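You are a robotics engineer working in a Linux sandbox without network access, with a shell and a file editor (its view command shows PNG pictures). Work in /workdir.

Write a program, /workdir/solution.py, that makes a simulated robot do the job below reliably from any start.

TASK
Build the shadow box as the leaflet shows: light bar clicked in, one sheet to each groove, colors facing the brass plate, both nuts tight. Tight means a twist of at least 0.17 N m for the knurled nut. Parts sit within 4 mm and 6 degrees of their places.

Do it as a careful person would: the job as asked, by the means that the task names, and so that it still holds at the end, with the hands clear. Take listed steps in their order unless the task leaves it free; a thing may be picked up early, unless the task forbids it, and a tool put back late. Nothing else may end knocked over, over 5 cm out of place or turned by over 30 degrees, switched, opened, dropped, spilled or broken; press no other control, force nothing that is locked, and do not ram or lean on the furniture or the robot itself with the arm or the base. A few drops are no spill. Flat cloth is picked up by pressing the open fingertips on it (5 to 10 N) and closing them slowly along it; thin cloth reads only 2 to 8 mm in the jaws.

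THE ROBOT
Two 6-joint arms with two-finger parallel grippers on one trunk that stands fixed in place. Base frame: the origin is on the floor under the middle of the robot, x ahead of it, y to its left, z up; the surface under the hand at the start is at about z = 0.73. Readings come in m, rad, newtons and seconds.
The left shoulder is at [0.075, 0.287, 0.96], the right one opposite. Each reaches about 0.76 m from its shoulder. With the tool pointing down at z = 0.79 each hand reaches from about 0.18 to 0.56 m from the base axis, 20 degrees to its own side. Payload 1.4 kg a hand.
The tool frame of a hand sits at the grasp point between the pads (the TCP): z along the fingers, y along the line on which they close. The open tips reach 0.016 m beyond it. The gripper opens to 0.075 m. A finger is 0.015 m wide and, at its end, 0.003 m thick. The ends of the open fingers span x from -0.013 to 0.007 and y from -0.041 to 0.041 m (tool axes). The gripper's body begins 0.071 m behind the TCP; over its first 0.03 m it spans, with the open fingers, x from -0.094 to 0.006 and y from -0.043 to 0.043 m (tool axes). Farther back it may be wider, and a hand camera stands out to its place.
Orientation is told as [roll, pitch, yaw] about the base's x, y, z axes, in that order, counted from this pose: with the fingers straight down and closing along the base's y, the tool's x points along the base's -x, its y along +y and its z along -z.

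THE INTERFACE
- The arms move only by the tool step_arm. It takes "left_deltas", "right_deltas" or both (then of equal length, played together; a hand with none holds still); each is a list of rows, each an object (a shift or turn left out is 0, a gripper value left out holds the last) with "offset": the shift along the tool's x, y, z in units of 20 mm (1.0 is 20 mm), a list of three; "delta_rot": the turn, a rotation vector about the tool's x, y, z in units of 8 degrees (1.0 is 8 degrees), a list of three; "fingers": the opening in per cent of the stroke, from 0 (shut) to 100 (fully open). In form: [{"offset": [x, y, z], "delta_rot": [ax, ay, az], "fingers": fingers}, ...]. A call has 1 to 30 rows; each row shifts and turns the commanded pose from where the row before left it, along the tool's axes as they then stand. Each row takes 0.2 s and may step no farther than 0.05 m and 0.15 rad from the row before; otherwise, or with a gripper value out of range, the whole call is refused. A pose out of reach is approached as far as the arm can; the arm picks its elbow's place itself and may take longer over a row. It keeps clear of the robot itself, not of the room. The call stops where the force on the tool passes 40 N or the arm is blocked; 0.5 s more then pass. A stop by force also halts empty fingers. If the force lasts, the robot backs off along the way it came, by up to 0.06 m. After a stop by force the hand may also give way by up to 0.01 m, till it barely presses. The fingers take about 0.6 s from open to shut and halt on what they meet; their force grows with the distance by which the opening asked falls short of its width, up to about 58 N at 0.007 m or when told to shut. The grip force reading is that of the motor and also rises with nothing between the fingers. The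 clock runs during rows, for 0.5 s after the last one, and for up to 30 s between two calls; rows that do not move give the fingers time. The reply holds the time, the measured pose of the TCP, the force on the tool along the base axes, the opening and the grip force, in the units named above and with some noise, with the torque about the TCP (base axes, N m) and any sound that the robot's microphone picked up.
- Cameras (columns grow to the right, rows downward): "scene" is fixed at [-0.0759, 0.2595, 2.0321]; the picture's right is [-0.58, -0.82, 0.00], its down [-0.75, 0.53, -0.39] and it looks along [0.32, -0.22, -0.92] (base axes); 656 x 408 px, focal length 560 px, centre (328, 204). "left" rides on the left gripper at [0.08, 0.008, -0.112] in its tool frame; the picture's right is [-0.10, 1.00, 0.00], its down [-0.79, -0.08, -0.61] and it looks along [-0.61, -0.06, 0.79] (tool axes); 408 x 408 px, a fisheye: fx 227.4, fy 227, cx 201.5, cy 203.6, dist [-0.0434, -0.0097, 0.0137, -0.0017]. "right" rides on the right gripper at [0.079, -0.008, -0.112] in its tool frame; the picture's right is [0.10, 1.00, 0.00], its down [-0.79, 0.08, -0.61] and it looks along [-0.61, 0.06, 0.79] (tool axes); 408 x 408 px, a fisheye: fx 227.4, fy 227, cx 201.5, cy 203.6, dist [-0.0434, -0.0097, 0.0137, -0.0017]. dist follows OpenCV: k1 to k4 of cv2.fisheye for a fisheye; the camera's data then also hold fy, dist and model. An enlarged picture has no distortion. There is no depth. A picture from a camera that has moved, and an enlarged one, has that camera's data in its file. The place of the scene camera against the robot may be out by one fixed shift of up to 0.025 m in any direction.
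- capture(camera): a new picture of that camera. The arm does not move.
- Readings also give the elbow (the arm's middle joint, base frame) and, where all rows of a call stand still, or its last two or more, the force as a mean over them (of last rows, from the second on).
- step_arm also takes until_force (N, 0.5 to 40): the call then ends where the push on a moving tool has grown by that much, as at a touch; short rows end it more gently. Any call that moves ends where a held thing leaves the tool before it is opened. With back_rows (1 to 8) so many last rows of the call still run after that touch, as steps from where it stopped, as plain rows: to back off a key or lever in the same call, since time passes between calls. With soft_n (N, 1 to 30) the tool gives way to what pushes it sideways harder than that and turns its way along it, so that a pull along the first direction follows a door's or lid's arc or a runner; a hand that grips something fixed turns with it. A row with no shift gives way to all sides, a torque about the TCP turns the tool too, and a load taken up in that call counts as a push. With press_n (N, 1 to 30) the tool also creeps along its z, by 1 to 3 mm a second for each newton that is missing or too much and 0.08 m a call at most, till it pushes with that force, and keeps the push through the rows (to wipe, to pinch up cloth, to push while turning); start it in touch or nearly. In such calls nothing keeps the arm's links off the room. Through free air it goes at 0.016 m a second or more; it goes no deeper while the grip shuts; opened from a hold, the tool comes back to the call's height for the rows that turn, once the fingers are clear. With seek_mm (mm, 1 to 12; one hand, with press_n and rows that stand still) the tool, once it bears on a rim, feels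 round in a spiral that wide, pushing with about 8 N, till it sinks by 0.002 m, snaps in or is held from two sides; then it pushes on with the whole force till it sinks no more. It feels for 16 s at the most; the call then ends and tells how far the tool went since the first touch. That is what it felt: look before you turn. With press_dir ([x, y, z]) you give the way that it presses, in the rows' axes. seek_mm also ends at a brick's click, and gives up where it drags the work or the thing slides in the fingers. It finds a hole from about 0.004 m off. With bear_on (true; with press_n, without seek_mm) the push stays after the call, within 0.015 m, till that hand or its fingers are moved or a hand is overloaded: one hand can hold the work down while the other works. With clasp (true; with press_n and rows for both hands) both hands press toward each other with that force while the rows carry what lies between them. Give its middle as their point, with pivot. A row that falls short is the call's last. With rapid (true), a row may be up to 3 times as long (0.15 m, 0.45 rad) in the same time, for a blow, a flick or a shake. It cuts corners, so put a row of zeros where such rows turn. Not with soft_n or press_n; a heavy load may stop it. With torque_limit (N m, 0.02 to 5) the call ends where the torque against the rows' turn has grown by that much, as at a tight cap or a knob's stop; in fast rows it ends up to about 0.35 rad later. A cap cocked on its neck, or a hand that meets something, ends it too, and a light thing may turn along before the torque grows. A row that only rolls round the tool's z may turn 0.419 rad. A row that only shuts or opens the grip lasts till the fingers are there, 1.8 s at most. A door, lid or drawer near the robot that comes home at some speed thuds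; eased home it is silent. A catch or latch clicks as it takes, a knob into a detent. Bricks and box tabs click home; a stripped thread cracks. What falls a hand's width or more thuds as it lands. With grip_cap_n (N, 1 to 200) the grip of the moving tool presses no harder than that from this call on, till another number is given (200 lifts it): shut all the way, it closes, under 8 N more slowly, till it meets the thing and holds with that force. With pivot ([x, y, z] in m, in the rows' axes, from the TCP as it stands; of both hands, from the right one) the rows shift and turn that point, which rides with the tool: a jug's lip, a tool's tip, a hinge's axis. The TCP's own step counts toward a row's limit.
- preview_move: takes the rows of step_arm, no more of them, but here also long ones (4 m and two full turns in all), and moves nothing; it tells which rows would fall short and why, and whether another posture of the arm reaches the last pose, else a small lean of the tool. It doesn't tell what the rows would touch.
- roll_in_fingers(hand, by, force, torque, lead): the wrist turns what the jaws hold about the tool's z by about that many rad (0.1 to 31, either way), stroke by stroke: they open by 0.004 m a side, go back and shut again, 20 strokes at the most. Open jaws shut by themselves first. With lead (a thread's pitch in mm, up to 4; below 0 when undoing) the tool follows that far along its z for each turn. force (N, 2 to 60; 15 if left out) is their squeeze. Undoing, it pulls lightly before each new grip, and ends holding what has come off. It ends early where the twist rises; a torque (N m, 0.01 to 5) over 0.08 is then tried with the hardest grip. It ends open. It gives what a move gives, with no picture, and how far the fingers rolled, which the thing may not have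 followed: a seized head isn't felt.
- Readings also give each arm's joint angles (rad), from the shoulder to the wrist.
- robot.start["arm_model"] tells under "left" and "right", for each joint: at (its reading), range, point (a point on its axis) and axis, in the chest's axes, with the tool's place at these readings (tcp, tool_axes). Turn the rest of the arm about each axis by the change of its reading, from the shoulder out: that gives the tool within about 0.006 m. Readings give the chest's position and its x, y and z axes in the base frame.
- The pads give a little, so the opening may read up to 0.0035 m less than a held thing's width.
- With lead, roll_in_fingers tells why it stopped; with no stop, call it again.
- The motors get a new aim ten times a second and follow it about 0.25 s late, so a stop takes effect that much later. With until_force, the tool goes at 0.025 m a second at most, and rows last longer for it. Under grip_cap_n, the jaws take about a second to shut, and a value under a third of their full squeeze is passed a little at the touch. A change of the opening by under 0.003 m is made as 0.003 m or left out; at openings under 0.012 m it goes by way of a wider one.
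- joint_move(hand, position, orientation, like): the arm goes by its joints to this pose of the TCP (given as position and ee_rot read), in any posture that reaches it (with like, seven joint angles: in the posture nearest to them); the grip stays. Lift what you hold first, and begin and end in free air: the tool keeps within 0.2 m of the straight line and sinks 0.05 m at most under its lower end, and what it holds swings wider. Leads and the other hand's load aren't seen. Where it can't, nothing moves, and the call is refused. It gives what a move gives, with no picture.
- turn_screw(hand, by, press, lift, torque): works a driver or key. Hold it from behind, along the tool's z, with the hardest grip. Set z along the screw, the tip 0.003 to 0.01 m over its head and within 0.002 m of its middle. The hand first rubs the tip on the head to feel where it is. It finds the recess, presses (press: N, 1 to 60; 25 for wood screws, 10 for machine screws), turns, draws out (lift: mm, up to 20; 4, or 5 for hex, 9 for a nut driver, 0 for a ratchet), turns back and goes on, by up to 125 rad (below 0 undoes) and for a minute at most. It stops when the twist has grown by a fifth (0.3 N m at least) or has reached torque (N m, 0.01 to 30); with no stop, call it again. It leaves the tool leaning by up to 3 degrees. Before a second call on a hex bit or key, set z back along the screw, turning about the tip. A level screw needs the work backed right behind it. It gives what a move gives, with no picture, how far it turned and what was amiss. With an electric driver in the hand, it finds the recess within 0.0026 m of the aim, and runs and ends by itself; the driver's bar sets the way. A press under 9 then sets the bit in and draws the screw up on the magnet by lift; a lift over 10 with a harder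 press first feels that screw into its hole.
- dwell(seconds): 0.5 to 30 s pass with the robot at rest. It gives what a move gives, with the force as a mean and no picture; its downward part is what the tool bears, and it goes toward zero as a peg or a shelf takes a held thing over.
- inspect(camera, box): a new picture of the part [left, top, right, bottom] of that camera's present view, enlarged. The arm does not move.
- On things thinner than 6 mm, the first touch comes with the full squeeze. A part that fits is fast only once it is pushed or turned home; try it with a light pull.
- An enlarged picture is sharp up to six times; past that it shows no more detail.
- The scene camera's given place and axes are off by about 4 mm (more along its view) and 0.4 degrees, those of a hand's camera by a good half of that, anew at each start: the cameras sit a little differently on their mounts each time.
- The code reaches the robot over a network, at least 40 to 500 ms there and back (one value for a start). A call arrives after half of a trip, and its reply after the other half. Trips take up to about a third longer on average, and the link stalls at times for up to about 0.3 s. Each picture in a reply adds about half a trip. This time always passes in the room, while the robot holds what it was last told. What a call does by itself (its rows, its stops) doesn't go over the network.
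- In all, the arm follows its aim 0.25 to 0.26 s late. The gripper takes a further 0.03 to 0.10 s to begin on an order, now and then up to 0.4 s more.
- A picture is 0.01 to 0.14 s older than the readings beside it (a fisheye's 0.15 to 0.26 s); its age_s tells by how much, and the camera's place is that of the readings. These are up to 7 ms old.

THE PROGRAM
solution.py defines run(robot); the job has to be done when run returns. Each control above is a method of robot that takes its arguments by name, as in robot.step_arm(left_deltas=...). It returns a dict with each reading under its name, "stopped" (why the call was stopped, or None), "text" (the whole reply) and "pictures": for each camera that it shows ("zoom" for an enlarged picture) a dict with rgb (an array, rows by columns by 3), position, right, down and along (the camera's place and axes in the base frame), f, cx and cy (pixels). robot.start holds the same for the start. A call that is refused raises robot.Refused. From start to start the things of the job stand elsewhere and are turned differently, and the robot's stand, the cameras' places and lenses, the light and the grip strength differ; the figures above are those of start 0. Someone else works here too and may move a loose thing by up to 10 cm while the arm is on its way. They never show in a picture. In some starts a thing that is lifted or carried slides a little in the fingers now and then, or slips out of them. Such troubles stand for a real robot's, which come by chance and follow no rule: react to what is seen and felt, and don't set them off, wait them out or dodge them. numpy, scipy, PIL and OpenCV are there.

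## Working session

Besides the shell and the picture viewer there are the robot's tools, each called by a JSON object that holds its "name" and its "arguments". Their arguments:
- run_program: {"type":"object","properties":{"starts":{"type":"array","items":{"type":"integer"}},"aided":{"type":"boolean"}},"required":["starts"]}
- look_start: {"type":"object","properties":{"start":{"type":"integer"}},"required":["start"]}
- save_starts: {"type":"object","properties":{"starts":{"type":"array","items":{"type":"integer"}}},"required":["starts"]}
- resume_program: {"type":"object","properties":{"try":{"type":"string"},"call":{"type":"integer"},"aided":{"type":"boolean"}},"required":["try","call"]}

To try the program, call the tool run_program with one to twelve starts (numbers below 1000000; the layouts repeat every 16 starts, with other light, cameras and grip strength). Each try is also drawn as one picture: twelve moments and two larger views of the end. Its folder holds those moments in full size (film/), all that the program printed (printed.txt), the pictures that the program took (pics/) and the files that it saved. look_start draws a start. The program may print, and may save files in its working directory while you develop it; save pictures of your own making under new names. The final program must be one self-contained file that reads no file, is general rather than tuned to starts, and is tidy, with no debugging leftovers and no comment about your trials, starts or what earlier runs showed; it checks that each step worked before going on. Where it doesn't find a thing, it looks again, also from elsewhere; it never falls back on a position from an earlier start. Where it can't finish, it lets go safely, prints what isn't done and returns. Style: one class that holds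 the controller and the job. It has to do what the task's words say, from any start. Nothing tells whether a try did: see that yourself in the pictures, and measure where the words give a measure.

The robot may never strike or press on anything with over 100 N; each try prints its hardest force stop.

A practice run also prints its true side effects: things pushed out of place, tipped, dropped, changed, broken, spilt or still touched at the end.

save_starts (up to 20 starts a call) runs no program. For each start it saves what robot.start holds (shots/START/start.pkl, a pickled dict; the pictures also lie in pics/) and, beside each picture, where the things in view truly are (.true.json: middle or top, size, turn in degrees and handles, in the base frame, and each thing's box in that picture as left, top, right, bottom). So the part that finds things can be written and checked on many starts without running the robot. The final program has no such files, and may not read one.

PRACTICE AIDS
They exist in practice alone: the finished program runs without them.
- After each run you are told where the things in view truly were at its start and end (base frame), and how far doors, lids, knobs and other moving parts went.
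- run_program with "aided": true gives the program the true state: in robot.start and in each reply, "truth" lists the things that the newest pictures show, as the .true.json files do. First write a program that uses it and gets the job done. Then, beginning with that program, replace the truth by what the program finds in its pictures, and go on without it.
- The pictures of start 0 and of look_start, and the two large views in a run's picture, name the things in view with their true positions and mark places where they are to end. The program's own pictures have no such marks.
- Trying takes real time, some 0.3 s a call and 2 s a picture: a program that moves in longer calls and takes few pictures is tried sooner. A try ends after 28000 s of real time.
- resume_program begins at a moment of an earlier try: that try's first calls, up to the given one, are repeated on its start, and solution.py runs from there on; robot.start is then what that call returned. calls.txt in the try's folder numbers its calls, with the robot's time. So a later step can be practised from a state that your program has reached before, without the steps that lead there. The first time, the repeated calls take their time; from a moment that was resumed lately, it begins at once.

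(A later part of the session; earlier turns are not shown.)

View /workdir/tmp/m.png

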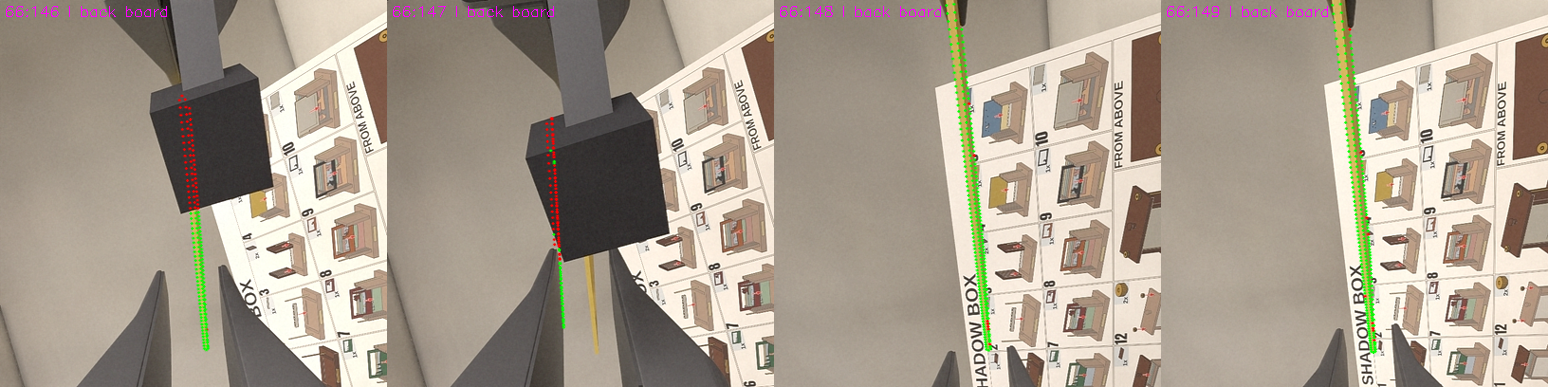

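```bash
cd /workdir && wc -l src/*.py && cat src/a_math.py src/b_shapes.py
```

```text
   216 src/a_math.py
   191 src/b_shapes.py
   167 src/c_vision.py
   355 src/d_filter.py
   131 src/e_motion.py
   149 src/f_plan.py
   241 src/g_find.py
   245 src/h_hold.py
   122 src/i_seat.py
   210 src/j_steps.py
    77 src/k_main.py
  2104 total
"""Builds the shadow box with two arms and their hand cameras.

The arms' readings are several degrees off, so the program keeps a model of the scene: the
shape of every part, where it stands and how each arm errs. A Kalman filter fits that model
to the edges in each picture, and every move is aimed through it.
"""
from contextlib import suppress
from functools import lru_cache, partial
from itertools import chain as linked, islice, product, repeat
from types import SimpleNamespace

import cv2
import numpy as np
from scipy.optimize import linear_sum_assignment
from scipy.sparse.csgraph import dijkstra
from scipy.spatial import ConvexHull
from scipy.spatial.distance import cdist
from scipy.spatial.transform import Rotation

MM = 0.001
DEG = np.pi / 180
X, Y, Z = np.eye(3)
COMPASS = np.array([X, Y, -X, -Y])


# ---------------------------------------------------------------- rigid motions

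def turn(vector):
    return cv2.Rodrigues(np.asarray(vector, float))[0]


def frame(position=(0, 0, 0), rotation=None):
    pose = np.eye(4)
    pose[:3, 3] = position
    if rotation is not None:
        pose[:3, :3] = rotation
    return pose


def spot(x=0.0, y=0.0, z=0.0, yaw=0.0):
    return frame((x, y, z), turn(Z * yaw))


def spin(vector):
    return frame(rotation=turn(vector))


def inverse(pose):
    return frame(-pose[:3, :3].T @ pose[:3, 3], pose[:3, :3].T)


def carry(pose, points):
    return np.asarray(points) @ pose[:3, :3].T + pose[:3, 3]


def nudge(twist):
    return frame(twist[:3], turn(twist[3:]))


def twist_of(pose):
    return np.r_[pose[:3, 3], Rotation.from_matrix(pose[:3, :3]).as_rotvec()]


def adjoint(pose):
    """Maps a small motion in a frame's own axes to the same motion about the base origin."""
    rotation, matrix = pose[:3, :3], np.zeros((6, 6))
    matrix[:3, :3] = matrix[3:, 3:] = rotation
    matrix[:3, 3:] = np.cross(pose[:3, 3], rotation.T).T
    return matrix


def between(first, second, share):
    step = twist_of(inverse(first) @ second)
    return first @ nudge(step * share)


def lifted(pose, height):
    return spot(z=height) @ pose


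def heading(pose):
    return np.arctan2(pose[1, 0], pose[0, 0])


def wrap(angle):
    return (angle + np.pi) % (2 * np.pi) - np.pi


def fan(yaw, width):
    """Directions about a given one (all in degrees), the nearest first."""
    return yaw + np.array(sorted(range(-width, width + 1, 15), key=abs))


def unit(vectors):
    return vectors / (np.linalg.norm(vectors, axis=-1, keepdims=True) + 1e-12)


def outside(points, low, high):
    """Distance from a box, below zero within it."""
    gaps = np.maximum(low - points, points - high)
    return np.sqrt((gaps.clip(0) ** 2).sum(-1)) + gaps.max(-1).clip(None, 0)


# ---------------------------------------------------------------- the arms

HANDS = {"left": 1, "right": -1}
OTHER = {"left": "right", "right": "left"}
TIP = np.array([0.0, 0.0, 0.016])
DOWN = np.diag([-1.0, 1.0, -1.0])
SHOULDER = np.array([0.06, 0.3, 0.96])
SHOULDER_OUT, UPPER_ARM, WRIST = 0.02, 0.264, 0.074
FOREARM, ELBOW_BEND = np.hypot(0.245, 0.06), np.arctan2(0.06, 0.245)
TCP_FROM_WRIST = np.array([0.044, 0.0, 0.1663])
JOINT_LOW = np.array([-2.583, -1.536, ELBOW_BEND + 0.15, -1.536, 0.035, -2.059])
JOINT_HIGH = np.array([3.019, 2.059, 3.054, 1.536, 3.107, 2.059])
# How far the arm reaches out round each of arm_points.
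GIRTH = np.r_[0.035, np.full(15, 0.047)]
LINK_MASS = np.array([1.2, 1.0, 0.4, 0.4, 0.7])
STIFFNESS = np.array([80, 80, 80, 10, 10, 10])
FRICTION = np.array([0.004, 0.0005, 0.002, 0.0065, 0.007, 0.006])
FRICTION_PER_TORQUE = np.array([0, 0.0017, 0.0017, 0, 0, 0])


def pointing(yaw=0.0, tilt=0.0, lean=0.0):
    """Tool axes: fingers down, tilted away from the camera's side, leant, then turned."""
    return turn(Z * yaw) @ turn(X * lean) @ turn(-Y * tilt) @ DOWN


def pinch(point, *angles):
    """The tool's pose with its fingertips at a point (millimetres)."""
    return frame(np.array(point) * MM, pointing(*angles)) @ frame(-TIP)


def swivel(point, vector):
    return frame(point) @ spin(vector) @ frame(-point)


def shoulder(hand):
    return SHOULDER * [1, HANDS[hand], 1]


def chain(hand, joints):
    """A point on each joint's axis, the axes, and the tool's pose."""
    side = HANDS[hand]
    base = turn(-Z * side * joints[0])
    out, across = base[:, 0], base[:, 1]
    fore = joints[1] + joints[2] - ELBOW_BEND
    wrist = base @ turn(Y * (joints[1:4].sum() - np.pi))
    tool = wrist @ turn(X * side * (joints[4] - np.pi / 2)) @ turn(Z * side * joints[5]) @ DOWN
    links = [shoulder(hand), SHOULDER_OUT * out,
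             UPPER_ARM * (np.sin(joints[1]) * out + np.cos(joints[1]) * Z),
             FOREARM * (np.sin(fore) * out + np.cos(fore) * Z), -WRIST * wrist[:, 2], np.zeros(3)]
    points = np.cumsum(links, axis=0)
    axes = np.array([-side * Z, across, across, across, side * wrist[:, 0], -side * tool[:, 2]])
    return points, axes, frame(points[5] + tool @ TCP_FROM_WRIST, tool)


def solve(hand, pose):
    """Joint angles for a tool pose; past full stretch the elbow's angle tells by how much."""
    side = HANDS[hand]
    centre = carry(pose, -TCP_FROM_WRIST) - shoulder(hand)
    azimuth = np.arctan2(centre[1], centre[0])
    m = turn(-Z * azimuth) @ pose[:3, :3] @ DOWN
    pitch, swing = np.arctan2(m[0, 2], m[2, 2]), -np.arcsin(np.clip(m[1, 2], -1, 1))
    out = np.hypot(centre[0], centre[1]) - SHOULDER_OUT + WRIST * np.sin(pitch)
    up = centre[2] + WRIST * np.cos(pitch)
    cosine = (out ** 2 + up ** 2 - UPPER_ARM ** 2 - FOREARM ** 2) / (2 * UPPER_ARM * FOREARM)
    elbow = np.arccos(max(cosine, -1)) if cosine <= 1 else 1 - cosine
    lift = np.arctan2(out, up) - np.arctan2(FOREARM * np.sin(elbow),
                                            UPPER_ARM + FOREARM * np.cos(elbow))
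    elbow += ELBOW_BEND
    return np.array([-side * azimuth, lift, elbow, pitch + np.pi - lift - elbow,
                     side * swing + np.pi / 2, side * np.arctan2(m[1, 0], m[1, 1])])


def arm_points(hand, joints):
    """Points in the motor that stands out ahead of the wrist, and along the links to the wrist."""
    points, axes, _ = chain(hand, joints)
    motor = 0.1 * points[3] + 0.9 * points[4] + 0.055 * HANDS[hand] * axes[4]
    return np.vstack([motor, *np.linspace(points[1:4], points[2:5], 6)[1:]])


def joint_room(joints):
    """Angle left to the nearest joint limit; below zero the posture is out of reach."""
    room = np.minimum(joints - JOINT_LOW, JOINT_HIGH - joints)
    room[2] /= 2
    return room.min()


def strain(postures):
    """What it costs to take these postures: about one at a joint's limit, soon less within it."""
    return np.exp(-min(map(joint_room, postures)) / (4 * DEG))


def gravity_torques(points, axes, tool):
    centres = np.array([(points[1] + points[2]) / 2, (points[2] + points[3]) / 2, points[4],
                        points[4], carry(tool, [-0.04, 0, -0.1])])
    masses = 9.8 * LINK_MASS * (np.arange(1, 6) >= np.arange(6)[:, None])
    moments = masses @ centres - masses.sum(1)[:, None] * points
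    return axes[:, 1] * moments[:, 0] - axes[:, 0] * moments[:, 1]


def screws(hand, joints):
    """How each joint shifts and turns the tool."""
    points, axes, tool = chain(hand, joints)
    return np.c_[np.cross(axes, tool[:3, 3] - points), axes].T


def lag_terms(hand, joints, way, anchor):
    """How far joints lag their aim: by friction, the aim's offset, own weight and the load."""
    points, axes, tool = chain(hand, joints)
    torques, motions = gravity_torques(points, axes, tool), screws(hand, joints)
    friction = np.diag(way * (FRICTION + FRICTION_PER_TORQUE * abs(torques)))
    offset = np.linalg.solve(motions.T @ motions + 1e-4 * np.eye(6), motions.T)
    return np.c_[friction, offset @ adjoint(frame(anchor - tool[:3, 3])),
                 np.diag(torques / STIFFNESS)[:, 1:3], motions[2] / STIFFNESS]


# ---------------------------------------------------------------- shapes (millimetres)

def solid(points, tone=0, edges=True):
    """A convex piece. Its tone tells if its outline is darker (-1) than what lies behind."""
    hull = ConvexHull(np.array(points, float) * MM, qhull_options="Qt")
    piece = SimpleNamespace(hulls=[hull], edges=[])
    for face, other in enumerate(hull.neighbors if edges else []):
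        for k in np.flatnonzero(other > face):
            first, second = hull.equations[face, :3], hull.equations[other[k], :3]
            if first @ second < 0.9999:
                ends = hull.points[np.delete(hull.simplices[face], k)]
                piece.edges.append([*ends.ravel(), *first, *second, first @ second > 0.85, tone])
    return piece


def block(xs, ys, zs, **kind):
    return solid(list(product(xs, ys, zs)), **kind)


def ring(x, y, z, radius, count=24):
    angles = np.arange(count) * 2 * np.pi / count
    return [(x + radius * np.cos(a), y + radius * np.sin(a), z) for a in angles]


def rod(x, y, radius, low, high, count=24, **kind):
    return solid(ring(x, y, low, radius, count) + ring(x, y, high, radius, count), **kind)


def lines(points, normal, closed=True):
    """Edges that lie in a face: the rim of a slot, the border of a print."""
    points = np.array(points, float) * MM
    pairs = list(zip(points, np.roll(points, -1, axis=0)))[:None if closed else -1]
    return SimpleNamespace(hulls=[], edges=[[*a, *b, *normal, *normal, False, 0] for a, b in pairs])


def rectangle(xs, ys, z):
    return lines([(xs[0], ys[0], z), (xs[1], ys[0], z), (xs[1], ys[1], z), (xs[0], ys[1], z)], Z)


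def skin(hulls, spacing=9 * MM):
    """Points spread over the faces of convex pieces."""
    points = []
    for a, b, c in np.vstack([hull.points[hull.simplices] for hull in hulls]):
        count = int(1.5 * np.linalg.norm([b - a, c - b, a - c], axis=1).max() / spacing) + 1
        i, j = np.triu_indices(count + 1)
        points.append(a + np.outer(j, b - a) / count + np.outer(i, c - b) / count)
    points = np.vstack(points)
    spaced = points[np.unique(np.round(points / spacing), axis=0, return_index=True)[1]]
    return np.vstack([spaced] + [hull.points[hull.vertices] for hull in hulls])


def shape(*pieces, width=0, colour=None, fallen=()):
    """Edges to be seen, planes that hide, boxes to keep clear of, and the ways it may rest."""
    hulls = [hull for piece in pieces for hull in piece.hulls]
    corners = np.vstack([hull.points[hull.vertices] for hull in hulls])
    along = Y if np.ptp(corners[:, 1]) > np.ptp(corners[:, 0]) + MM else X
    rests = [spin(along * angle * DEG) for angle in (0, *fallen)]
    rests = [frame(-carry(rest, corners.mean(0)) * (1, 1, 0) * (k > 0)
                   - Z * carry(rest, corners)[:, 2].min()) @ rest for k, rest in enumerate(rests)]
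    return SimpleNamespace(edges=np.array([e for piece in pieces for e in piece.edges], float),
                           planes=[np.unique(hull.equations.round(7), axis=0) for hull in hulls],
                           boxes=np.array([(hull.min_bound, hull.max_bound) for hull in hulls]),
                           corners=corners, skin=skin(hulls), along=along, rests=rests,
                           width=width * MM, colour=colour)


def both(size):
    return -size, size


def plinth_shape():
    plate = [(x, -62.6, z) for x, z in ((-35, 6), (35, 6), (35, 20), (-35, 20))]
    pieces = [block(both(112), both(62), (0, 26), tone=-1),
              rectangle(both(60.4), (30.45, 39.55), 26), lines(plate, -Y)]
    for s in both(1):
        rings = [ring(s * 99, 0, z, radius, 16) for z, radius in ((25, 3), (164.5, 3), (167, 1.5))]
        pieces += [rectangle((s * 71, s * 85.5), both(50.25), 26), solid(np.vstack(rings))]
    return shape(*pieces, width=22.5, colour=WALNUT)


def side_shape():
    body = block(both(7), both(50), (0, 132), tone=-1)
    body.edges = [e for e in body.edges if min(e[0], e[3]) < 0 or min(e[2], e[5]) < MM]
    teeth, grooves = [(7, -50, 132)], []
    for y in np.arange(-3, 4) * 14:
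        teeth += [(7, y - 3.8, 132), (-1, y - 3.8, 132), (-1, y + 3.8, 132), (7, y + 3.8, 132)]
        wall = [(3.8, 132), (1.75, 123), (1.75, 17)]
        groove = [(7, y - w, z) for w, z in wall] + [(7, y + w, z) for w, z in wall[::-1]]
        grooves.append(lines(groove, X, closed=False))
    return shape(body, *grooves, lines(teeth + [(7, 50, 132)], Z, closed=False), width=14,
                 colour=WALNUT, fallen=both(30) + both(90))


def bar_shape():
    places = (np.arange(8) - 3.5) * 14.3
    lamps = [rectangle((x - 2.63, x + 2.63), both(2.63), 18.2) for x in places]
    return shape(block(both(60), both(4.3), (0, 18)), *lamps, width=8.6, colour=WHITE, fallen=[90])


def lid_shape():
    holes = [lines(ring(x, 0, 12, 3.5, 12), Z) for x in both(99)]
    return shape(block(both(112), both(62), (0, 12), tone=-1), rod(0, 0, 11, 24, 36, edges=False),
                 *holes, width=22, colour=WALNUT)


def nut_shape():
    return shape(rod(0, 0, 11.2, 4, 14), rod(0, 0, 6.5, 0, 5, 12),
                 lines(ring(0, 0, 14, 3.3, 12), Z), width=22.4, colour=BRASS, fallen=[90])


def tray_shape(sheet_racks, side_racks=()):
    pieces = []
    for s in both(1):
        for inset in (0, 3.8):
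            pieces += [lines([(s * (130 - inset), y, 12) for y in both(152)], Z, closed=False),
                       lines([(x, s * (160 - inset), 12) for x in both(122)], Z, closed=False)]
        pieces += [block((s * 130, s * 126), both(160), (0, 12), edges=False),
                   block(both(130), (s * 160, s * 156), (0, 12), edges=False)]
        for x, y in sheet_racks:
            pieces.append(block((x - 55, x + 55), (y + s * 1.8, y + s * 8.2), (5, 24)))
        for x, y in side_racks:
            pieces.append(block((x + s * 8, x + s * 14.3), (y - 35, y + 35), (5, 21)))
    return shape(block(both(126), both(156), (0, 5), edges=False), *pieces, width=3.8)


@lru_cache(maxsize=None)
def hand_shape(gap):
    """Fingers, rails, motor and camera in the tool frame, for an opening in millimetres."""
    pieces = [block((-95, 8), both(44), (-95, -62), edges=False),
              rod(-44, 0, 30, -200, -93, 8, edges=False),
              block((-14, 72), both(13), (-127, -116), edges=False)]
    sections = [(16, -4.5, 3), (-10, -30, 8), (-32, -52, 19), (-53, -97, 31), (-68, -97, 31)]
    for s, pair in product(both(1), zip(sections, sections[1:])):
        pieces.append(solid([(x, s * (gap / 2 + y), z) for z, back, thick in pair
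                             for x in (back, 7) for y in (0, thick)], edges=False))
    for s, ends in product(both(1), FINGER_OUTLINE):
        pieces.append(lines([(x, s * (gap / 2 + y), z) for x, y, z in ends], X, closed=False))
    form = shape(*pieces, block((72, 104), both(20), (-137, -105), edges=False))
    form.planes.pop()
    return form


def edge_pinches(half, highest, yaw=0):
    """Grasps of a plate by its faces, along its foot and its upright edges."""
    spots = [(s * (half - 12), z, 90 * s) for s in both(1) for z in np.linspace(12, highest, 4)]
    spots += [(x, 12, 180) for x in (12 - half, 0, half - 12)]
    return [spot(yaw=yaw) @ spot(x * MM, 0, z * MM) @ spin(Y * (angle + skew) * DEG)
            @ pinch(0 * Z, way)
            for x, z, angle in spots for skew in (-50, -25, 0, 25, 50) for way in (0, np.pi)]


def room_between(first, second, pose):
    """The least gap between two shapes, the second at a pose in the frame of the first."""
    return min((carry(motion, form.skin) @ planes[:, :3].T + planes[:, 3]).max(1).min()
               for form, other, motion in ((second, first, pose), (first, second, inverse(pose)))
               for planes in other.planes)


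FINGER_OUTLINE = [((7, 1, 15.1), (7, 2.6, 15.1)), ((7, 3.35, 12), (7, 6, -3)),
                  ((-4.1, 0, 16), (-19.9, 0, -3))]
WALNUT, BRASS, WHITE, PAPER = (108, 79, 65), (220, 190, 80), (300, 295, 270), (200, 195, 185)
PAPER_RACKS = [(-38, y) for y in (-124, -62, 0, 62, 124)]
SIDE_RACKS = [(95, -75), (95, 75)]
WOOD_RACKS = [(0, 78), (0, 128)]
PLINTH, SIDE, BAR, LID, NUT = plinth_shape(), side_shape(), bar_shape(), lid_shape(), nut_shape()
SHEET = shape(block(both(76.4), both(1.2), (0, 112)), width=2.4, fallen=(90, 80, 65, 40))
# A sheet stands only where it was put, but it may fall flat across the racks.
SHEET.rests[0] = lifted(SHEET.rests[1], 19 * MM)
SHEET_BORDER = MM * np.array([(x, -1.2, z) for x in range(-70, 71, 10) for z in range(67, 108, 10)
                              if abs(x) == 70 or z == 107])
# The sheets with their colours, in the order of their grooves from the back.
SHEETS = {"back board": (190, 160, 55), "moon": (105, 135, 165), "fir": (75, 118, 85),
          "squirrel": (115, 60, 55), "cat": (172, 105, 60), "rabbit": (45, 45, 45),
          "front pane": PAPER}
TRAYS = {"left": "paper tray", "right": "wood tray"}
RACKED = {"left": list(SHEETS)[1:-1], "right": ["back board", "front pane"]}
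NUTS = {"left": "left nut", "right": "right nut"}
BASES = ["paper tray", "wood tray", "plinth"]
LOOSE = {"lid": LID, "light bar": BAR, "right nut": NUT, "left nut": NUT}
PAPER_TRAY, WOOD_TRAY = tray_shape(PAPER_RACKS, SIDE_RACKS), tray_shape(WOOD_RACKS)
TABLE, TRAY_FLOOR, LID_TOP, SHELF_FRONT = 0.73, 5 * MM, 152 * MM, 0.16
# The shelf that the arms stand on, and their shoulders.
TRUNK = shape(block((-300, SHELF_FRONT / MM), both(440), (790, 875)),
              *[rod(60, y, 55, 875, 1000, 8) for y in both(300)])
# Boxes to keep clear of: the table, the shelf, the robot's back and its chest.
FURNITURE = [[(-1, -2, 0), (2, 2, TABLE)], TRUNK.boxes[0],
             [(-0.3, -0.2, 0), (0.02, 0.2, 2)], [(-0.3, -0.12, 0), (0.07, 0.12, 2)]]
# The leaning leaflet as a flight of steps, measured from midway between the trays.
LEAFLET = np.array([[(0.225 + 0.035 * k, -0.33, 0), (0.5, 0.3, 0.8 + 0.067 * k)] for k in range(4)])
```

```bash
cd /workdir && cat src/c_vision.py src/d_filter.py
```

```text
# ---------------------------------------------------------------- pictures

def project(picture, points):
    """Pixels of points given in the camera's frame."""
    if "dist" in picture:
        radius = np.hypot(points[..., 0], points[..., 1]) + 1e-12
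        angle = np.arctan2(radius, points[..., 2])
        scale = angle * np.polyval([*picture["dist"][::-1], 1], angle ** 2) / radius
    else:
        scale = 1 / np.maximum(points[..., 2], 1e-6)
    focal = picture["f"], picture.get("fy", picture["f"])
    return points[..., :2] * scale[..., None] * focal + (picture["cx"], picture["cy"])


def in_picture(picture, pixels, border=3):
    size = np.array(picture["rgb"].shape[1::-1])
    inside = ((pixels > border) & (pixels < size - border)).all(-1)
    if "dist" in picture:
        inside &= np.linalg.norm(pixels - size / 2, axis=-1) < 0.53 * size[0]
    return inside


def pick(image, pixels):
    grid = (pixels - 0.5).astype(np.float32)
    return cv2.remap(image, grid[..., 0], grid[..., 1], cv2.INTER_LINEAR,
                     borderMode=cv2.BORDER_REPLICATE)


def tint(colours):
    """Colours as points that lie the closer together the more alike they look."""
    red, green, blue = np.moveaxis(np.asarray(colours, np.float32), -1, 0)
    total = red + green + blue + 30
    return np.stack([(red - green) / total, (green - blue) / total, 0.08 * np.log(total)], axis=-1)


def likeness(colours, wanted):
    tolerance = 0.035 + 0.2 * np.linalg.norm(tint(wanted)[:2])
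    return np.exp(-0.5 * ((tint(colours) - tint(wanted)) ** 2).sum(-1) / tolerance ** 2)


def edge_fields(view):
    """For eight courses, how clearly an edge of that course passes near each pixel."""
    slopes = np.stack([cv2.Sobel(view, -1, 0, 1), cv2.Sobel(view, -1, 1, 0)], axis=-1) / 4
    brightness = view.mean(2) + 30
    fields = []
    for angle in np.arange(8) * np.pi / 8:
        across = slopes @ np.float32([-np.sin(angle), np.cos(angle)])
        along = slopes @ np.float32([np.cos(angle), np.sin(angle)])
        contrast = (np.linalg.norm(across, axis=2) - 2 * np.linalg.norm(along, axis=2)) / brightness
        contrast = cv2.GaussianBlur(contrast, (0, 0), 1).clip(0)
        field = cv2.dilate(contrast / (contrast + 0.08), np.ones((3, 3)))
        fields.append(cv2.GaussianBlur(field, (0, 0), 1))
    return [field - 0.5 * cv2.blur(field, (25, 25)) for field in fields]


def template(form, rest):
    """A resting shape from above: marks on its edges, their courses, spots on it and round it."""
    upward = (form.edges[:, 6:12].reshape(-1, 2, 3) @ rest[2, :3]).max(1)
    edges = form.edges[upward > upward.max() - 0.01]
    starts, ends = carry(rest, edges[:, :3]), carry(rest, edges[:, 3:6])
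    run = np.r_[0, np.cumsum(np.linalg.norm(ends - starts, axis=1))]
    places = np.interp((np.arange(120) + 0.5) / 120 * run[-1], run, range(len(run)))
    which = places.astype(int)
    courses = (ends - starts)[which]
    marks = starts[which] + (places - which)[:, None] * courses
    top, half = Z * np.median(marks[:, 2]), np.ptp(marks, axis=0) / 2
    spots = top + half * [(x, y, 0) for x in np.linspace(-0.7, 0.7, 6) for y in both(0.4)]
    rim = COMPASS * (half + 7 * MM)
    halo = [top + rim[k] + np.outer(np.linspace(-0.4, 0.4, 5), rim[k - 1]) for k in range(4)]
    return marks, np.arctan2(courses[:, 1], courses[:, 0]), spots, halo


def screened(points, eye, planes):
    """Which points a convex piece hides from the eye."""
    start = points @ planes[:, :3].T + planes[:, 3] + 0.25 * MM
    slope = planes[:, :3] @ eye + planes[:, 3] + 0.25 * MM - start
    share = -start / np.where(abs(slope) < 1e-12, 1e-12, slope)
    enters = np.where(slope < 0, share, 0).max(1, initial=0)
    leaves = np.where(slope >= 0, share, 1).min(1, initial=1)
    return enters < leaves


def behind_trunk(points, eye):
    return np.any([screened(points, eye, planes) for planes in TRUNK.planes], axis=0)


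def edge_profiles(picture, marks, reach):
    """Strength (0 to 1) and slope of colour steps across each mark, at half-pixel steps."""
    steps = np.arange(-2 * reach - 1, 2 * reach + 2) / 2
    across = marks.pixels[:, None] + steps[:, None] * marks.normals[:, None]
    along = marks.normals[:, None, ::-1] * (-1.5, 1.5)
    strips = [pick(picture["smooth"], across + k * along) for k in (-1, 0, 1)]
    strip = sum(strips) / 3
    change = strip[:, 2:] - strip[:, :-2]
    slope = np.linalg.norm(change, axis=2)
    askew = np.linalg.norm(strips[2] - strips[0], axis=2)[:, 1:-1] / 3
    contrast = (slope - askew - picture["grain"]) / (strip[:, 1:-1].mean(2) + 30)
    strength = np.clip(contrast / 0.07, 0, None)
    strength = strength / (1 + strength)
    strength[change.sum(2) * marks.tones[:, None] > 0] *= 0.3
    peak = np.zeros_like(slope, bool)
    peak[:, 1:-1] = (slope[:, 1:-1] >= slope[:, 2:]) & (slope[:, 1:-1] > slope[:, :-2])
    return strength * peak * in_picture(picture, across[:, 1:-1], 1), slope


def sheet_borders(picture, marks, reach, colour):
    """Weights for edge_profiles: high where a sheet's colour, or else its white, lies within."""
    steps = np.arange(-2 * reach, 2 * reach + 1) / 2
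    inward = np.sign((marks.normals * (marks.pixels.mean(0) - marks.pixels)).sum(1))
    inner, outer = (pick(picture["smooth"], marks.pixels[:, None] + marks.normals[:, None]
                         * (steps + shift * inward[:, None])[..., None]) for shift in (2.5, -2.5))
    painted = (likeness(inner, colour) > 0.3) & (likeness(outer, colour) < 0.3)
    if colour == PAPER or painted.any(1).mean() < 0.5:
        painted = (likeness(inner, PAPER) > 0.3) & (inner.sum(2) > outer.sum(2))
    return 0.3 + 0.7 * painted


def nearest_edges(strength, slope, spread):
    """Distance to the likeliest edge across each mark, and that edge's strength."""
    steps = (np.arange(strength.shape[1]) - strength.shape[1] // 2) / 2
    best = (strength * np.exp(-0.5 * (steps / spread) ** 2)).argmax(1).clip(1, len(steps) - 2)
    rows = np.arange(len(best))
    before, middle, after = (slope[rows, best + k] for k in (-1, 0, 1))
    shift = (before - after) / np.minimum(2 * (before - 2 * middle + after), -1e-6)
    return steps[best] + shift.clip(-0.5, 0.5) / 2, strength[rows, best]


def shown_share(marks, which, hits=0.0, count=0.5):
    """The share of some marks that lie on edges, with so many hits in so many taken for granted."""
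    due = np.maximum(marks.due, marks.hits)
    return (marks.hits[which].sum() + hits) / (due[which].sum() + count)


def all_round(marks):
    """How well the marks lie on edges, with each of the four sides counted alike."""
    outward = np.sign((marks.normals * (marks.pixels - marks.pixels.mean(0))).sum(1))
    angles = np.arctan2(*marks.normals.T * outward)
    sides = np.round((angles - np.angle(np.exp(2j * angles).sum()) / 2) / (np.pi / 2)) % 4
    return np.mean([shown_share(marks, sides == k) for k in range(4)])


def likeliest_shift(strength, modes, rng):
    """Anneals a swarm over the uncertain directions; modes holds pixels per sigma."""
    sizes = np.sqrt((modes ** 2).mean(0))
    swarm = rng.normal(size=(1500, len(sizes))) * 1.3
    swarm[0] = 0
    middle, rows = strength.shape[1] // 2, np.arange(len(strength)) * strength.shape[1]
    blur = max(sizes[0] / 2.5, 1.2)
    while True:
        width = int(4 * blur) + 1
        field = strength.copy()
        for k in range(1, width):
            fade = np.exp(-0.5 * (k / 2 / blur) ** 2)
            np.maximum(field[:, k:], strength[:, :-k] * fade, out=field[:, k:])
            np.maximum(field[:, :-k], strength[:, k:] * fade, out=field[:, :-k])
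        cells = (swarm @ modes.T * 2 + middle + 0.5).astype(int).clip(0, 2 * middle)
        scores = field.ravel()[cells + rows].mean(1) - 0.002 * (swarm ** 2).sum(1)
        elite = swarm[np.argsort(-scores)[:100]]
        if blur < 0.8:
            return elite[0]
        swarm = np.repeat(elite, 12, axis=0)
        swarm += rng.normal(size=swarm.shape) * np.minimum(0.5 * blur / sizes, 0.6)
        swarm[:100] = elite
        blur /= 1.3


# ---------------------------------------------------------------- the job

# An arm's errors: joint zeros, sag per N m, its base, its camera's mount, and what is left.
ZERO, SAG, BASE, MOUNT, REST = (slice(6 * k, 6 * k + 6) for k in range(5))
REST_SPREAD = np.repeat([0.7 * MM, 0.2 * DEG], 3)
ARM_SPREAD = np.r_[np.array([1, 1, 1, 2.5, 2.5, 2.5]) * DEG,
                   np.array([0.01, 0.1, 0.15, 0.6, 0.6, 0.01]) * DEG,
                   np.repeat([5 * MM, 0.6 * DEG], 3),
                   np.repeat([2 * MM, 0.25 * DEG], 3),
                   REST_SPREAD]
ARM_STRAY = ARM_SPREAD * np.repeat([0.1, 0.1, 0.1, 0, 2], 6)
# What makes an arm lag its aim, in the order of lag_terms.
OFFSET, WEIGHT = slice(6, 12), slice(14, 15)
LAG_SPREAD = np.r_[np.full(6, 0.3), np.repeat([1.5 * MM, 0.25 * DEG], 3), 0.04, 0.04, 0.5]
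LAG_DRIFT = np.r_[np.full(6, 0.02), np.repeat([0.5 * MM, 0.1 * DEG], 3), 0.005, 0.005, 0.02]
# The shares of a shape's edges that a picture has to show: to follow it, and to find it anew.
FOUND, LIKELY, SURE, CLEAR = 0.48, 0.56, 0.7, 0.75
# A nut's pitch, the twist that makes it tight, what the joints add to that, and the push on it.
PITCH, TIGHT, WRIST_FRICTION, BEARING = 1 * MM, 0.17, 0.16, 10
AIM_SCATTER = np.repeat([0.5 * MM, 0.13 * DEG], 3)


def spread(x=0.05, y=0.05, z=0.05, roll=0.02, pitch=0.02, yaw=0.02):
    """Standard deviations of a pose, from millimetres and degrees."""
    return np.array([x * MM, y * MM, z * MM, roll * DEG, pitch * DEG, yaw * DEG])


class Setback(Exception):
    """A step has not worked; lost names the parts that may not be where they are thought to be."""

    def __init__(self, message, *lost):
        super().__init__(message)
        self.lost = lost


class ShadowBoxJob:
    def __init__(self, robot):
        self.robot = robot
        self.rng = np.random.default_rng(0)
        self.parts = {}
        self.furniture = list(FURNITURE)
        self.slid = dict.fromkeys(HANDS, 0.0)
        self.arms = {hand: SimpleNamespace(index=30 * k, errors=np.zeros(30), joints=None)
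                     for k, hand in enumerate(HANDS)}
        self.covariance = np.diag(np.tile(ARM_SPREAD, 2) ** 2)
        self.note(robot.start)
        self.lenses = {hand: robot.start["pictures"][hand] for hand in HANDS}
        for hand, arm in self.arms.items():
            arm.mount = inverse(arm.read) @ self.given_camera(self.lenses[hand])
            self.stand(arm)
            arm.lag, arm.trust = np.r_[np.ones(6), np.zeros(9)], np.diag(LAG_SPREAD ** 2)
        self.list_parts()

    # ------------------------------------------------------------ the model of the scene

    def list_parts(self):
        """Enters all parts, with the place where the search for each is to begin."""
        self.put("plinth", spot(0.38, 0, TABLE), spread(), form=PLINTH)
        for hand, form, racks in zip(HANDS, (PAPER_TRAY, WOOD_TRAY), (PAPER_RACKS, WOOD_RACKS)):
            beside = spot(0.39, 0.3 * HANDS[hand], TABLE, -np.pi / 2)
            self.put(TRAYS[hand], beside, spread(), form=form)
            for name, rack in zip(RACKED[hand], racks):
                self.put(name, spot(*np.array(rack) * MM, TRAY_FLOOR),
                         spread(2, 0.5, 0.2, 2.5, 0.1, 0.5), TRAYS[hand], SHEET)
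        for hand, rack in zip(HANDS, SIDE_RACKS):
            self.put(hand + " side", spot(*np.array(rack) * MM, TRAY_FLOOR),
                     spread(1, 3, 0.2, 0.2, 1.5, 1), "paper tray", SIDE)
        for name, form in LOOSE.items():
            self.put(name, spot(z=TRAY_FLOOR), spread(), "wood tray", form)
        self.missing, self.strayed, self.toppled = {*BASES, *LOOSE}, set(), set()

    def note(self, reply):
        """Takes in the readings; the farther an arm has gone, the less its last sight holds."""
        self.reply = reply
        for hand, arm in self.arms.items():
            angles = Rotation.from_euler("xyz", reply[hand + "_ee_rot"]).as_matrix()
            arm.read = frame(reply[hand + "_position"], angles @ DOWN)
            arm.gap = reply[hand + "_finger_gap"]
            arm.force = np.array(reply[hand + "_force"])
            joints = solve(hand, arm.read)
            if arm.joints is not None:
                self.fade(arm, np.exp(-0.01 - np.linalg.norm(joints - arm.joints) / 0.8))
            arm.joints = joints

    def fade(self, arm, kept):
        rest = np.arange(30)[REST] + arm.index
        arm.errors[REST] *= kept
        self.covariance[rest] *= kept
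        self.covariance[:, rest] *= kept
        self.covariance[rest, rest] += REST_SPREAD ** 2 * (1 - kept ** 2)

    @staticmethod
    def given_camera(picture):
        axes = np.array([picture["right"], picture["down"], picture["along"]]).T
        return frame(picture["position"], Rotation.from_matrix(axes).as_matrix())

    def put(self, name, pose, doubt, parent=None, form=None):
        """Enters a part anew, at a pose in its parent's frame: a part, a hand or the room."""
        if name not in self.parts:
            self.parts[name] = SimpleNamespace(index=len(self.covariance), form=form)
            self.covariance = np.pad(self.covariance, (0, 6))
        part = self.parts[name]
        part.pose, part.parent = pose, parent
        own = np.arange(6) + part.index
        self.covariance[own] = self.covariance[:, own] = 0
        self.loosen(name, doubt)

    def loosen(self, name, doubt):
        """Adds doubt to a part's pose, in its own axes set level or, if held, in the tool's."""
        part, up = self.parts[name], self.where(name)[2, :3]
        level = spin(unit(np.cross(Z, up)) * np.arccos(up[2].clip(-1, 1)))
        modes = adjoint(inverse(part.pose) if part.parent in HANDS else level) * doubt
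        own = slice(part.index, part.index + 6)
        self.covariance[own, own] += modes @ modes.T

    def true_tool(self, hand, joints):
        """Where the tool truly is at these readings, and how that follows from the errors."""
        arm, base = self.arms[hand], frame(shoulder(hand))
        torques = gravity_torques(*chain(hand, joints))
        points, axes, tool = chain(hand, joints + arm.errors[ZERO] + arm.errors[SAG] * torques)
        tool = base @ nudge(arm.errors[BASE]) @ inverse(base) @ tool @ nudge(arm.errors[REST])
        slopes = np.zeros((6, len(self.covariance)))
        own = slopes[:, arm.index:arm.index + 30]
        own[:, ZERO] = np.c_[np.cross(points, axes), axes].T
        own[:, SAG] = own[:, ZERO] * torques
        own[:, BASE], own[:, REST] = adjoint(base), adjoint(tool)
        return tool, slopes

    def locate(self, name):
        """Pose of a part or a tool in the room, with its slopes along the filter's state."""
        if name is None:
            return np.eye(4), np.zeros((6, len(self.covariance)))
        if name in self.arms:
            return self.true_tool(name, self.arms[name].joints)
        part = self.parts[name]
        pose, slopes = self.locate(part.parent)
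        pose = pose @ part.pose
        slopes[:, part.index:part.index + 6] = adjoint(pose)
        return pose, slopes

    def where(self, name):
        return self.locate(name)[0]

    def camera(self, hand):
        arm = self.arms[hand]
        pose, slopes = self.locate(hand)
        pose = pose @ arm.mount @ nudge(arm.errors[MOUNT])
        slopes[:, arm.index:arm.index + 30][:, MOUNT] = adjoint(pose)
        return pose, slopes

    def state(self):
        return ({hand: arm.errors.copy() for hand, arm in self.arms.items()},
                {name: part.pose for name, part in self.parts.items()})

    def set_state(self, state, change):
        for hand, arm in self.arms.items():
            arm.errors = state[0][hand] + change[arm.index:arm.index + 30]
        for name, part in self.parts.items():
            part.pose = state[1][name] @ nudge(change[part.index:part.index + 6])

    # ------------------------------------------------------------ seeing

    def photo(self, hand, points=None, margin=8):
        """A picture from a hand, enlarged about these points if any are given."""
        if points is None:
            picture = self.robot.capture(camera=hand)["pictures"][hand]
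        else:
            lens = self.lenses[hand]
            pixels = project(lens, carry(inverse(self.camera(hand)[0]), points))
            size = np.array(lens["rgb"].shape[1::-1])
            pixels = pixels.clip(0.08 * size, 0.92 * size)
            middle = (pixels.min(0) + pixels.max(0)) / 2
            half = np.maximum(np.ptp(pixels, axis=0) / 2 + margin, 30)
            box = np.clip([middle - half, middle + half], 0.04 * size, 0.96 * size).astype(int)
            picture = self.robot.inspect(camera=hand, box=box.ravel().tolist())["pictures"]["zoom"]
        return self.develop(hand, picture)

    def develop(self, hand, picture):
        smooth = cv2.GaussianBlur(picture["rgb"].astype(np.float32), (0, 0), 0.6)
        grain = np.median(np.linalg.norm(smooth[:, 1:] - smooth[:, :-1], axis=2))
        return dict(picture, hand=hand, smooth=smooth, grain=0.5 * grain + 0.3)

    def in_sight(self, points, eye, gone=None):
        """Which points no part and no hand hides."""
        seen = np.ones(len(points), bool)
        for name, form in self.things().items():
            back = inverse(self.where(name))
            own, own_eye = carry(back, points), carry(back, eye)
            for planes in form.planes * (name != gone):
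                seen[seen] = ~screened(own[seen], own_eye, planes)
        return seen

    def colours_at(self, picture, name, spots):
        """The colours of those spots on a part that a picture shows."""
        camera, points = self.camera(picture["hand"])[0], carry(self.where(name), spots)
        pixels = project(picture, carry(inverse(camera), points))
        shown = self.in_sight(points, camera[:3, 3]) & in_picture(picture, pixels)
        return pick(picture["smooth"], pixels[None])[0, shown]

    def marks_on(self, picture, names):
        """Points along the parts' edges, and how surely the picture should show each."""
        camera = self.camera(picture["hand"])[0]
        found = []
        for number, name in enumerate(names):
            pose, edges = self.where(name), self.things()[name].edges
            to_camera = inverse(camera) @ pose
            rays = unit(inverse(to_camera)[:3, 3] - edges[:, :3])
            facing = np.c_[(edges[:, 6:9] * rays).sum(1), (edges[:, 9:12] * rays).sum(1)]
            outline = facing.prod(1) < 0
            shown = outline | (facing.min(1) > 0) & (edges[:, 12] == 0)
            ends = project(picture, carry(to_camera, edges[:, :6].reshape(-1, 2, 3)))
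            lengths = np.linalg.norm(ends[:, 1] - ends[:, 0], axis=1)
            counts = np.round(np.minimum(lengths / 5, 150) + 0.15).astype(int) * shown
            which = np.repeat(np.arange(len(edges)), counts)
            rank = np.arange(len(which)) - (np.cumsum(counts) - counts)[which]
            share = (rank + 0.5) / counts[which]
            edges, course = edges[which], edges[which, 3:6] - edges[which, :3]
            own = edges[:, :3] + share[:, None] * course
            found.append(np.c_[carry(pose, own), own, unit(course), edges[:, 6:9] + edges[:, 9:12],
                               edges[:, 13] * outline[which], np.full(len(own), number)])
        table = np.vstack(found)
        ahead = carry(inverse(camera), table[:, :3])
        table = table[in_picture(picture, project(picture, ahead)) & (ahead[:, 2] > 0.01)]
        table = table[self.in_sight(table[:, :3], camera[:3, 3])]
        return SimpleNamespace(own=table[:, 3:6], course=table[:, 6:9], outward=table[:, 9:12],
                               tone=table[:, 12], part=table[:, 13].astype(int), names=names,
                               due=np.where(behind_trunk(table[:, :3], camera[:3, 3]), 0.35, 1))

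    def lay(self, picture, marks):
        """Lays the marks over the picture; slopes tells how the state shifts them crosswise."""
        camera, camera_slopes = self.camera(picture["hand"])
        count = len(marks.own)
        marks.pixels, marks.normals = np.zeros((2, count, 2))
        marks.tones, marks.scales = np.zeros((2, count))
        marks.slopes = np.zeros((count, len(self.covariance)))
        for number, name in enumerate(marks.names):
            mine = marks.part == number
            pose, slopes = self.locate(name)
            points = carry(pose, marks.own[mine])
            pixels = project(picture, carry(inverse(camera), points))
            flow = np.stack([project(picture, carry(inverse(camera), points + 1e-5 * axis)) - pixels
                             for axis in np.eye(3)], axis=2) / 1e-5
            normals = unit(np.einsum("nij,nj->ni", flow, marks.course[mine] @ pose[:3, :3].T))
            normals = normals[:, ::-1] * (-1, 1)
            pull = np.einsum("ni,nij->nj", normals, flow)
            outward = (pull * (marks.outward[mine] @ pose[:3, :3].T)).sum(1)
            marks.pixels[mine], marks.normals[mine] = pixels, normals
            marks.tones[mine] = marks.tone[mine] * np.sign(outward)
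            marks.scales[mine] = np.linalg.norm(pull, axis=1)
            marks.slopes[mine] = np.c_[pull, np.cross(points, pull)] @ (slopes - camera_slopes)

    def match(self, picture, names):
        """Fits the named parts to a picture and returns the fit, without taking it over."""
        start, change = self.state(), np.zeros(len(self.covariance))
        values, vectors = np.linalg.eigh(self.covariance)
        root = vectors * np.sqrt(values.clip(0))
        fit = SimpleNamespace(start=start, change=change, covariance=self.covariance, quality=0.0,
                              first=0.0, likeness=0.0, evidence=-np.inf)
        marks = self.marks_on(picture, names)
        if len(marks.own) < 30:
            return fit
        self.lay(picture, marks)
        modes = marks.slopes @ root
        reach = int(min(3 * np.sqrt((modes ** 2).sum(1).max()) + 4, 90))
        _, sizes, ways = np.linalg.svd(modes, full_matrices=False)
        ways = ways[sizes > 0.5 * np.sqrt(len(modes))][:8]
        white = np.zeros(len(root))
        if len(ways):
            few = slice(None, None, len(modes) // 500 + 1)
            strength = edge_profiles(picture, marks, reach)[0]
            if len(names) == 1 and names[0] in self.strayed & SHEETS.keys():
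                strength *= sheet_borders(picture, marks, reach, SHEETS[names[0]])
            white = likeliest_shift(strength[few], modes[few] @ ways.T, self.rng) @ ways
        for number, slack in enumerate((3.0, 2.0, 1.5, 1.0, 1.0)):
            self.set_state(start, root @ white)
            if number in (0, 2):
                marks = self.marks_on(picture, names)
            if len(marks.own) < 30:
                self.set_state(start, change)
                return fit
            self.lay(picture, marks)
            noise = np.hypot(0.35, 0.12 * MM * marks.scales)
            profiles = edge_profiles(picture, marks, 7)
            offsets, strength = nearest_edges(*profiles, 3 * slack * noise[:, None])
            modes, step = marks.slopes @ root, np.zeros(len(root))
            for _ in range(3):
                misses = (offsets - modes @ step) / (slack * noise)
                weights = strength / (1 + misses ** 2 / 2) ** 2 / (2.5 * noise) ** 2
                information = np.eye(len(root)) + modes.T @ (modes * weights[:, None])
                step = np.linalg.solve(information, modes.T @ (weights * offsets) - white)
            white = white + step
        misses = (offsets - modes @ step) / noise
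        marks.hits = np.minimum(2 * strength, 1) * np.exp(-misses ** 2 / 4.5)
        fit.change, fit.covariance = root @ white, root @ np.linalg.solve(information, root.T)
        fit.first = shown_share(marks, marks.part == 0, 2, 4)
        fit.quality = min(shown_share(marks, marks.part >= 0), fit.first,
                          shown_share(marks, marks.part > 0, 10, 10) + 0.1)
        fit.likeness = min(fit.quality, all_round(marks))
        form = self.things()[names[0]]
        if names[0] in self.strayed and form.colour == WALNUT:
            wood = likeness(self.colours_at(picture, names[0], form.skin), WALNUT)
            fit.likeness = min(fit.likeness, 0.4 + wood.sum() / (len(wood) + 1))
        fit.evidence = (marks.hits - 0.4 * marks.due).sum()
        self.set_state(start, change)
        return fit

    def adopt(self, fit):
        self.set_state(fit.start, fit.change)
        self.covariance = (fit.covariance + fit.covariance.T) / 2

    def match_astray(self, picture, names, strays=(), swing=0):
        """Like match, but for an arm and parts that are farther off, or a load that has swung."""
        state, covariance = self.state(), self.covariance.copy()
        own = np.arange(30) + self.arms[picture["hand"]].index
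        self.covariance[own, own] += ARM_STRAY ** 2
        for name, doubt in strays:
            self.loosen(name, doubt)
        if swing:
            part = self.parts[names[0]]
            part.pose = swivel(TIP, Y * swing * DEG) @ part.pose
        fit = self.match(picture, names)
        self.set_state(state, 0 * fit.change)
        self.covariance = covariance
        return fit

    def see(self, picture, *names, strays=()):
        """Updates the model if the parts are in a picture; strays tell how they may be off."""
        best = self.match(picture, names)
        held = bool(strays) and names[0] in self.load("left") + self.load("right")
        guesses = [([], 0)] + [([stray], 0) for stray in strays]
        if held:
            guesses += [(strays[:1], way * swing) for swing in (7, 14, 21, 28) for way in both(1)]
        for stray, swing in guesses:
            if best.first < SURE if swing else best.quality < CLEAR:
                fit = self.match_astray(picture, names, stray, swing)
                best = fit if fit.quality > best.quality + 0.05 else best
        if best.quality >= FOUND:
            self.adopt(best)
        return best.quality >= FOUND

    def outline(self, name, margin=0.0):
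        corners = carry(self.where(name), self.parts[name].form.corners)
        return np.vstack(corners + margin * COMPASS[:, None])

    def look(self, hand, *names, about=None, strays=()):
        """Takes an enlarged picture of parts and tells if they were found in it."""
        picture = self.photo(hand, self.outline(names[0], 0.015) if about is None else about)
        return self.see(picture, *names, strays=strays)

    def sight_fingers(self, hand):
        """The fingertips show how the camera sits on its mount."""
        self.grip(hand, 0.03)
        tips = carry(self.where(hand), [(0, -0.025, 0.016), (0, 0.025, -0.02)])
        self.look(hand, hand, about=tips)
```

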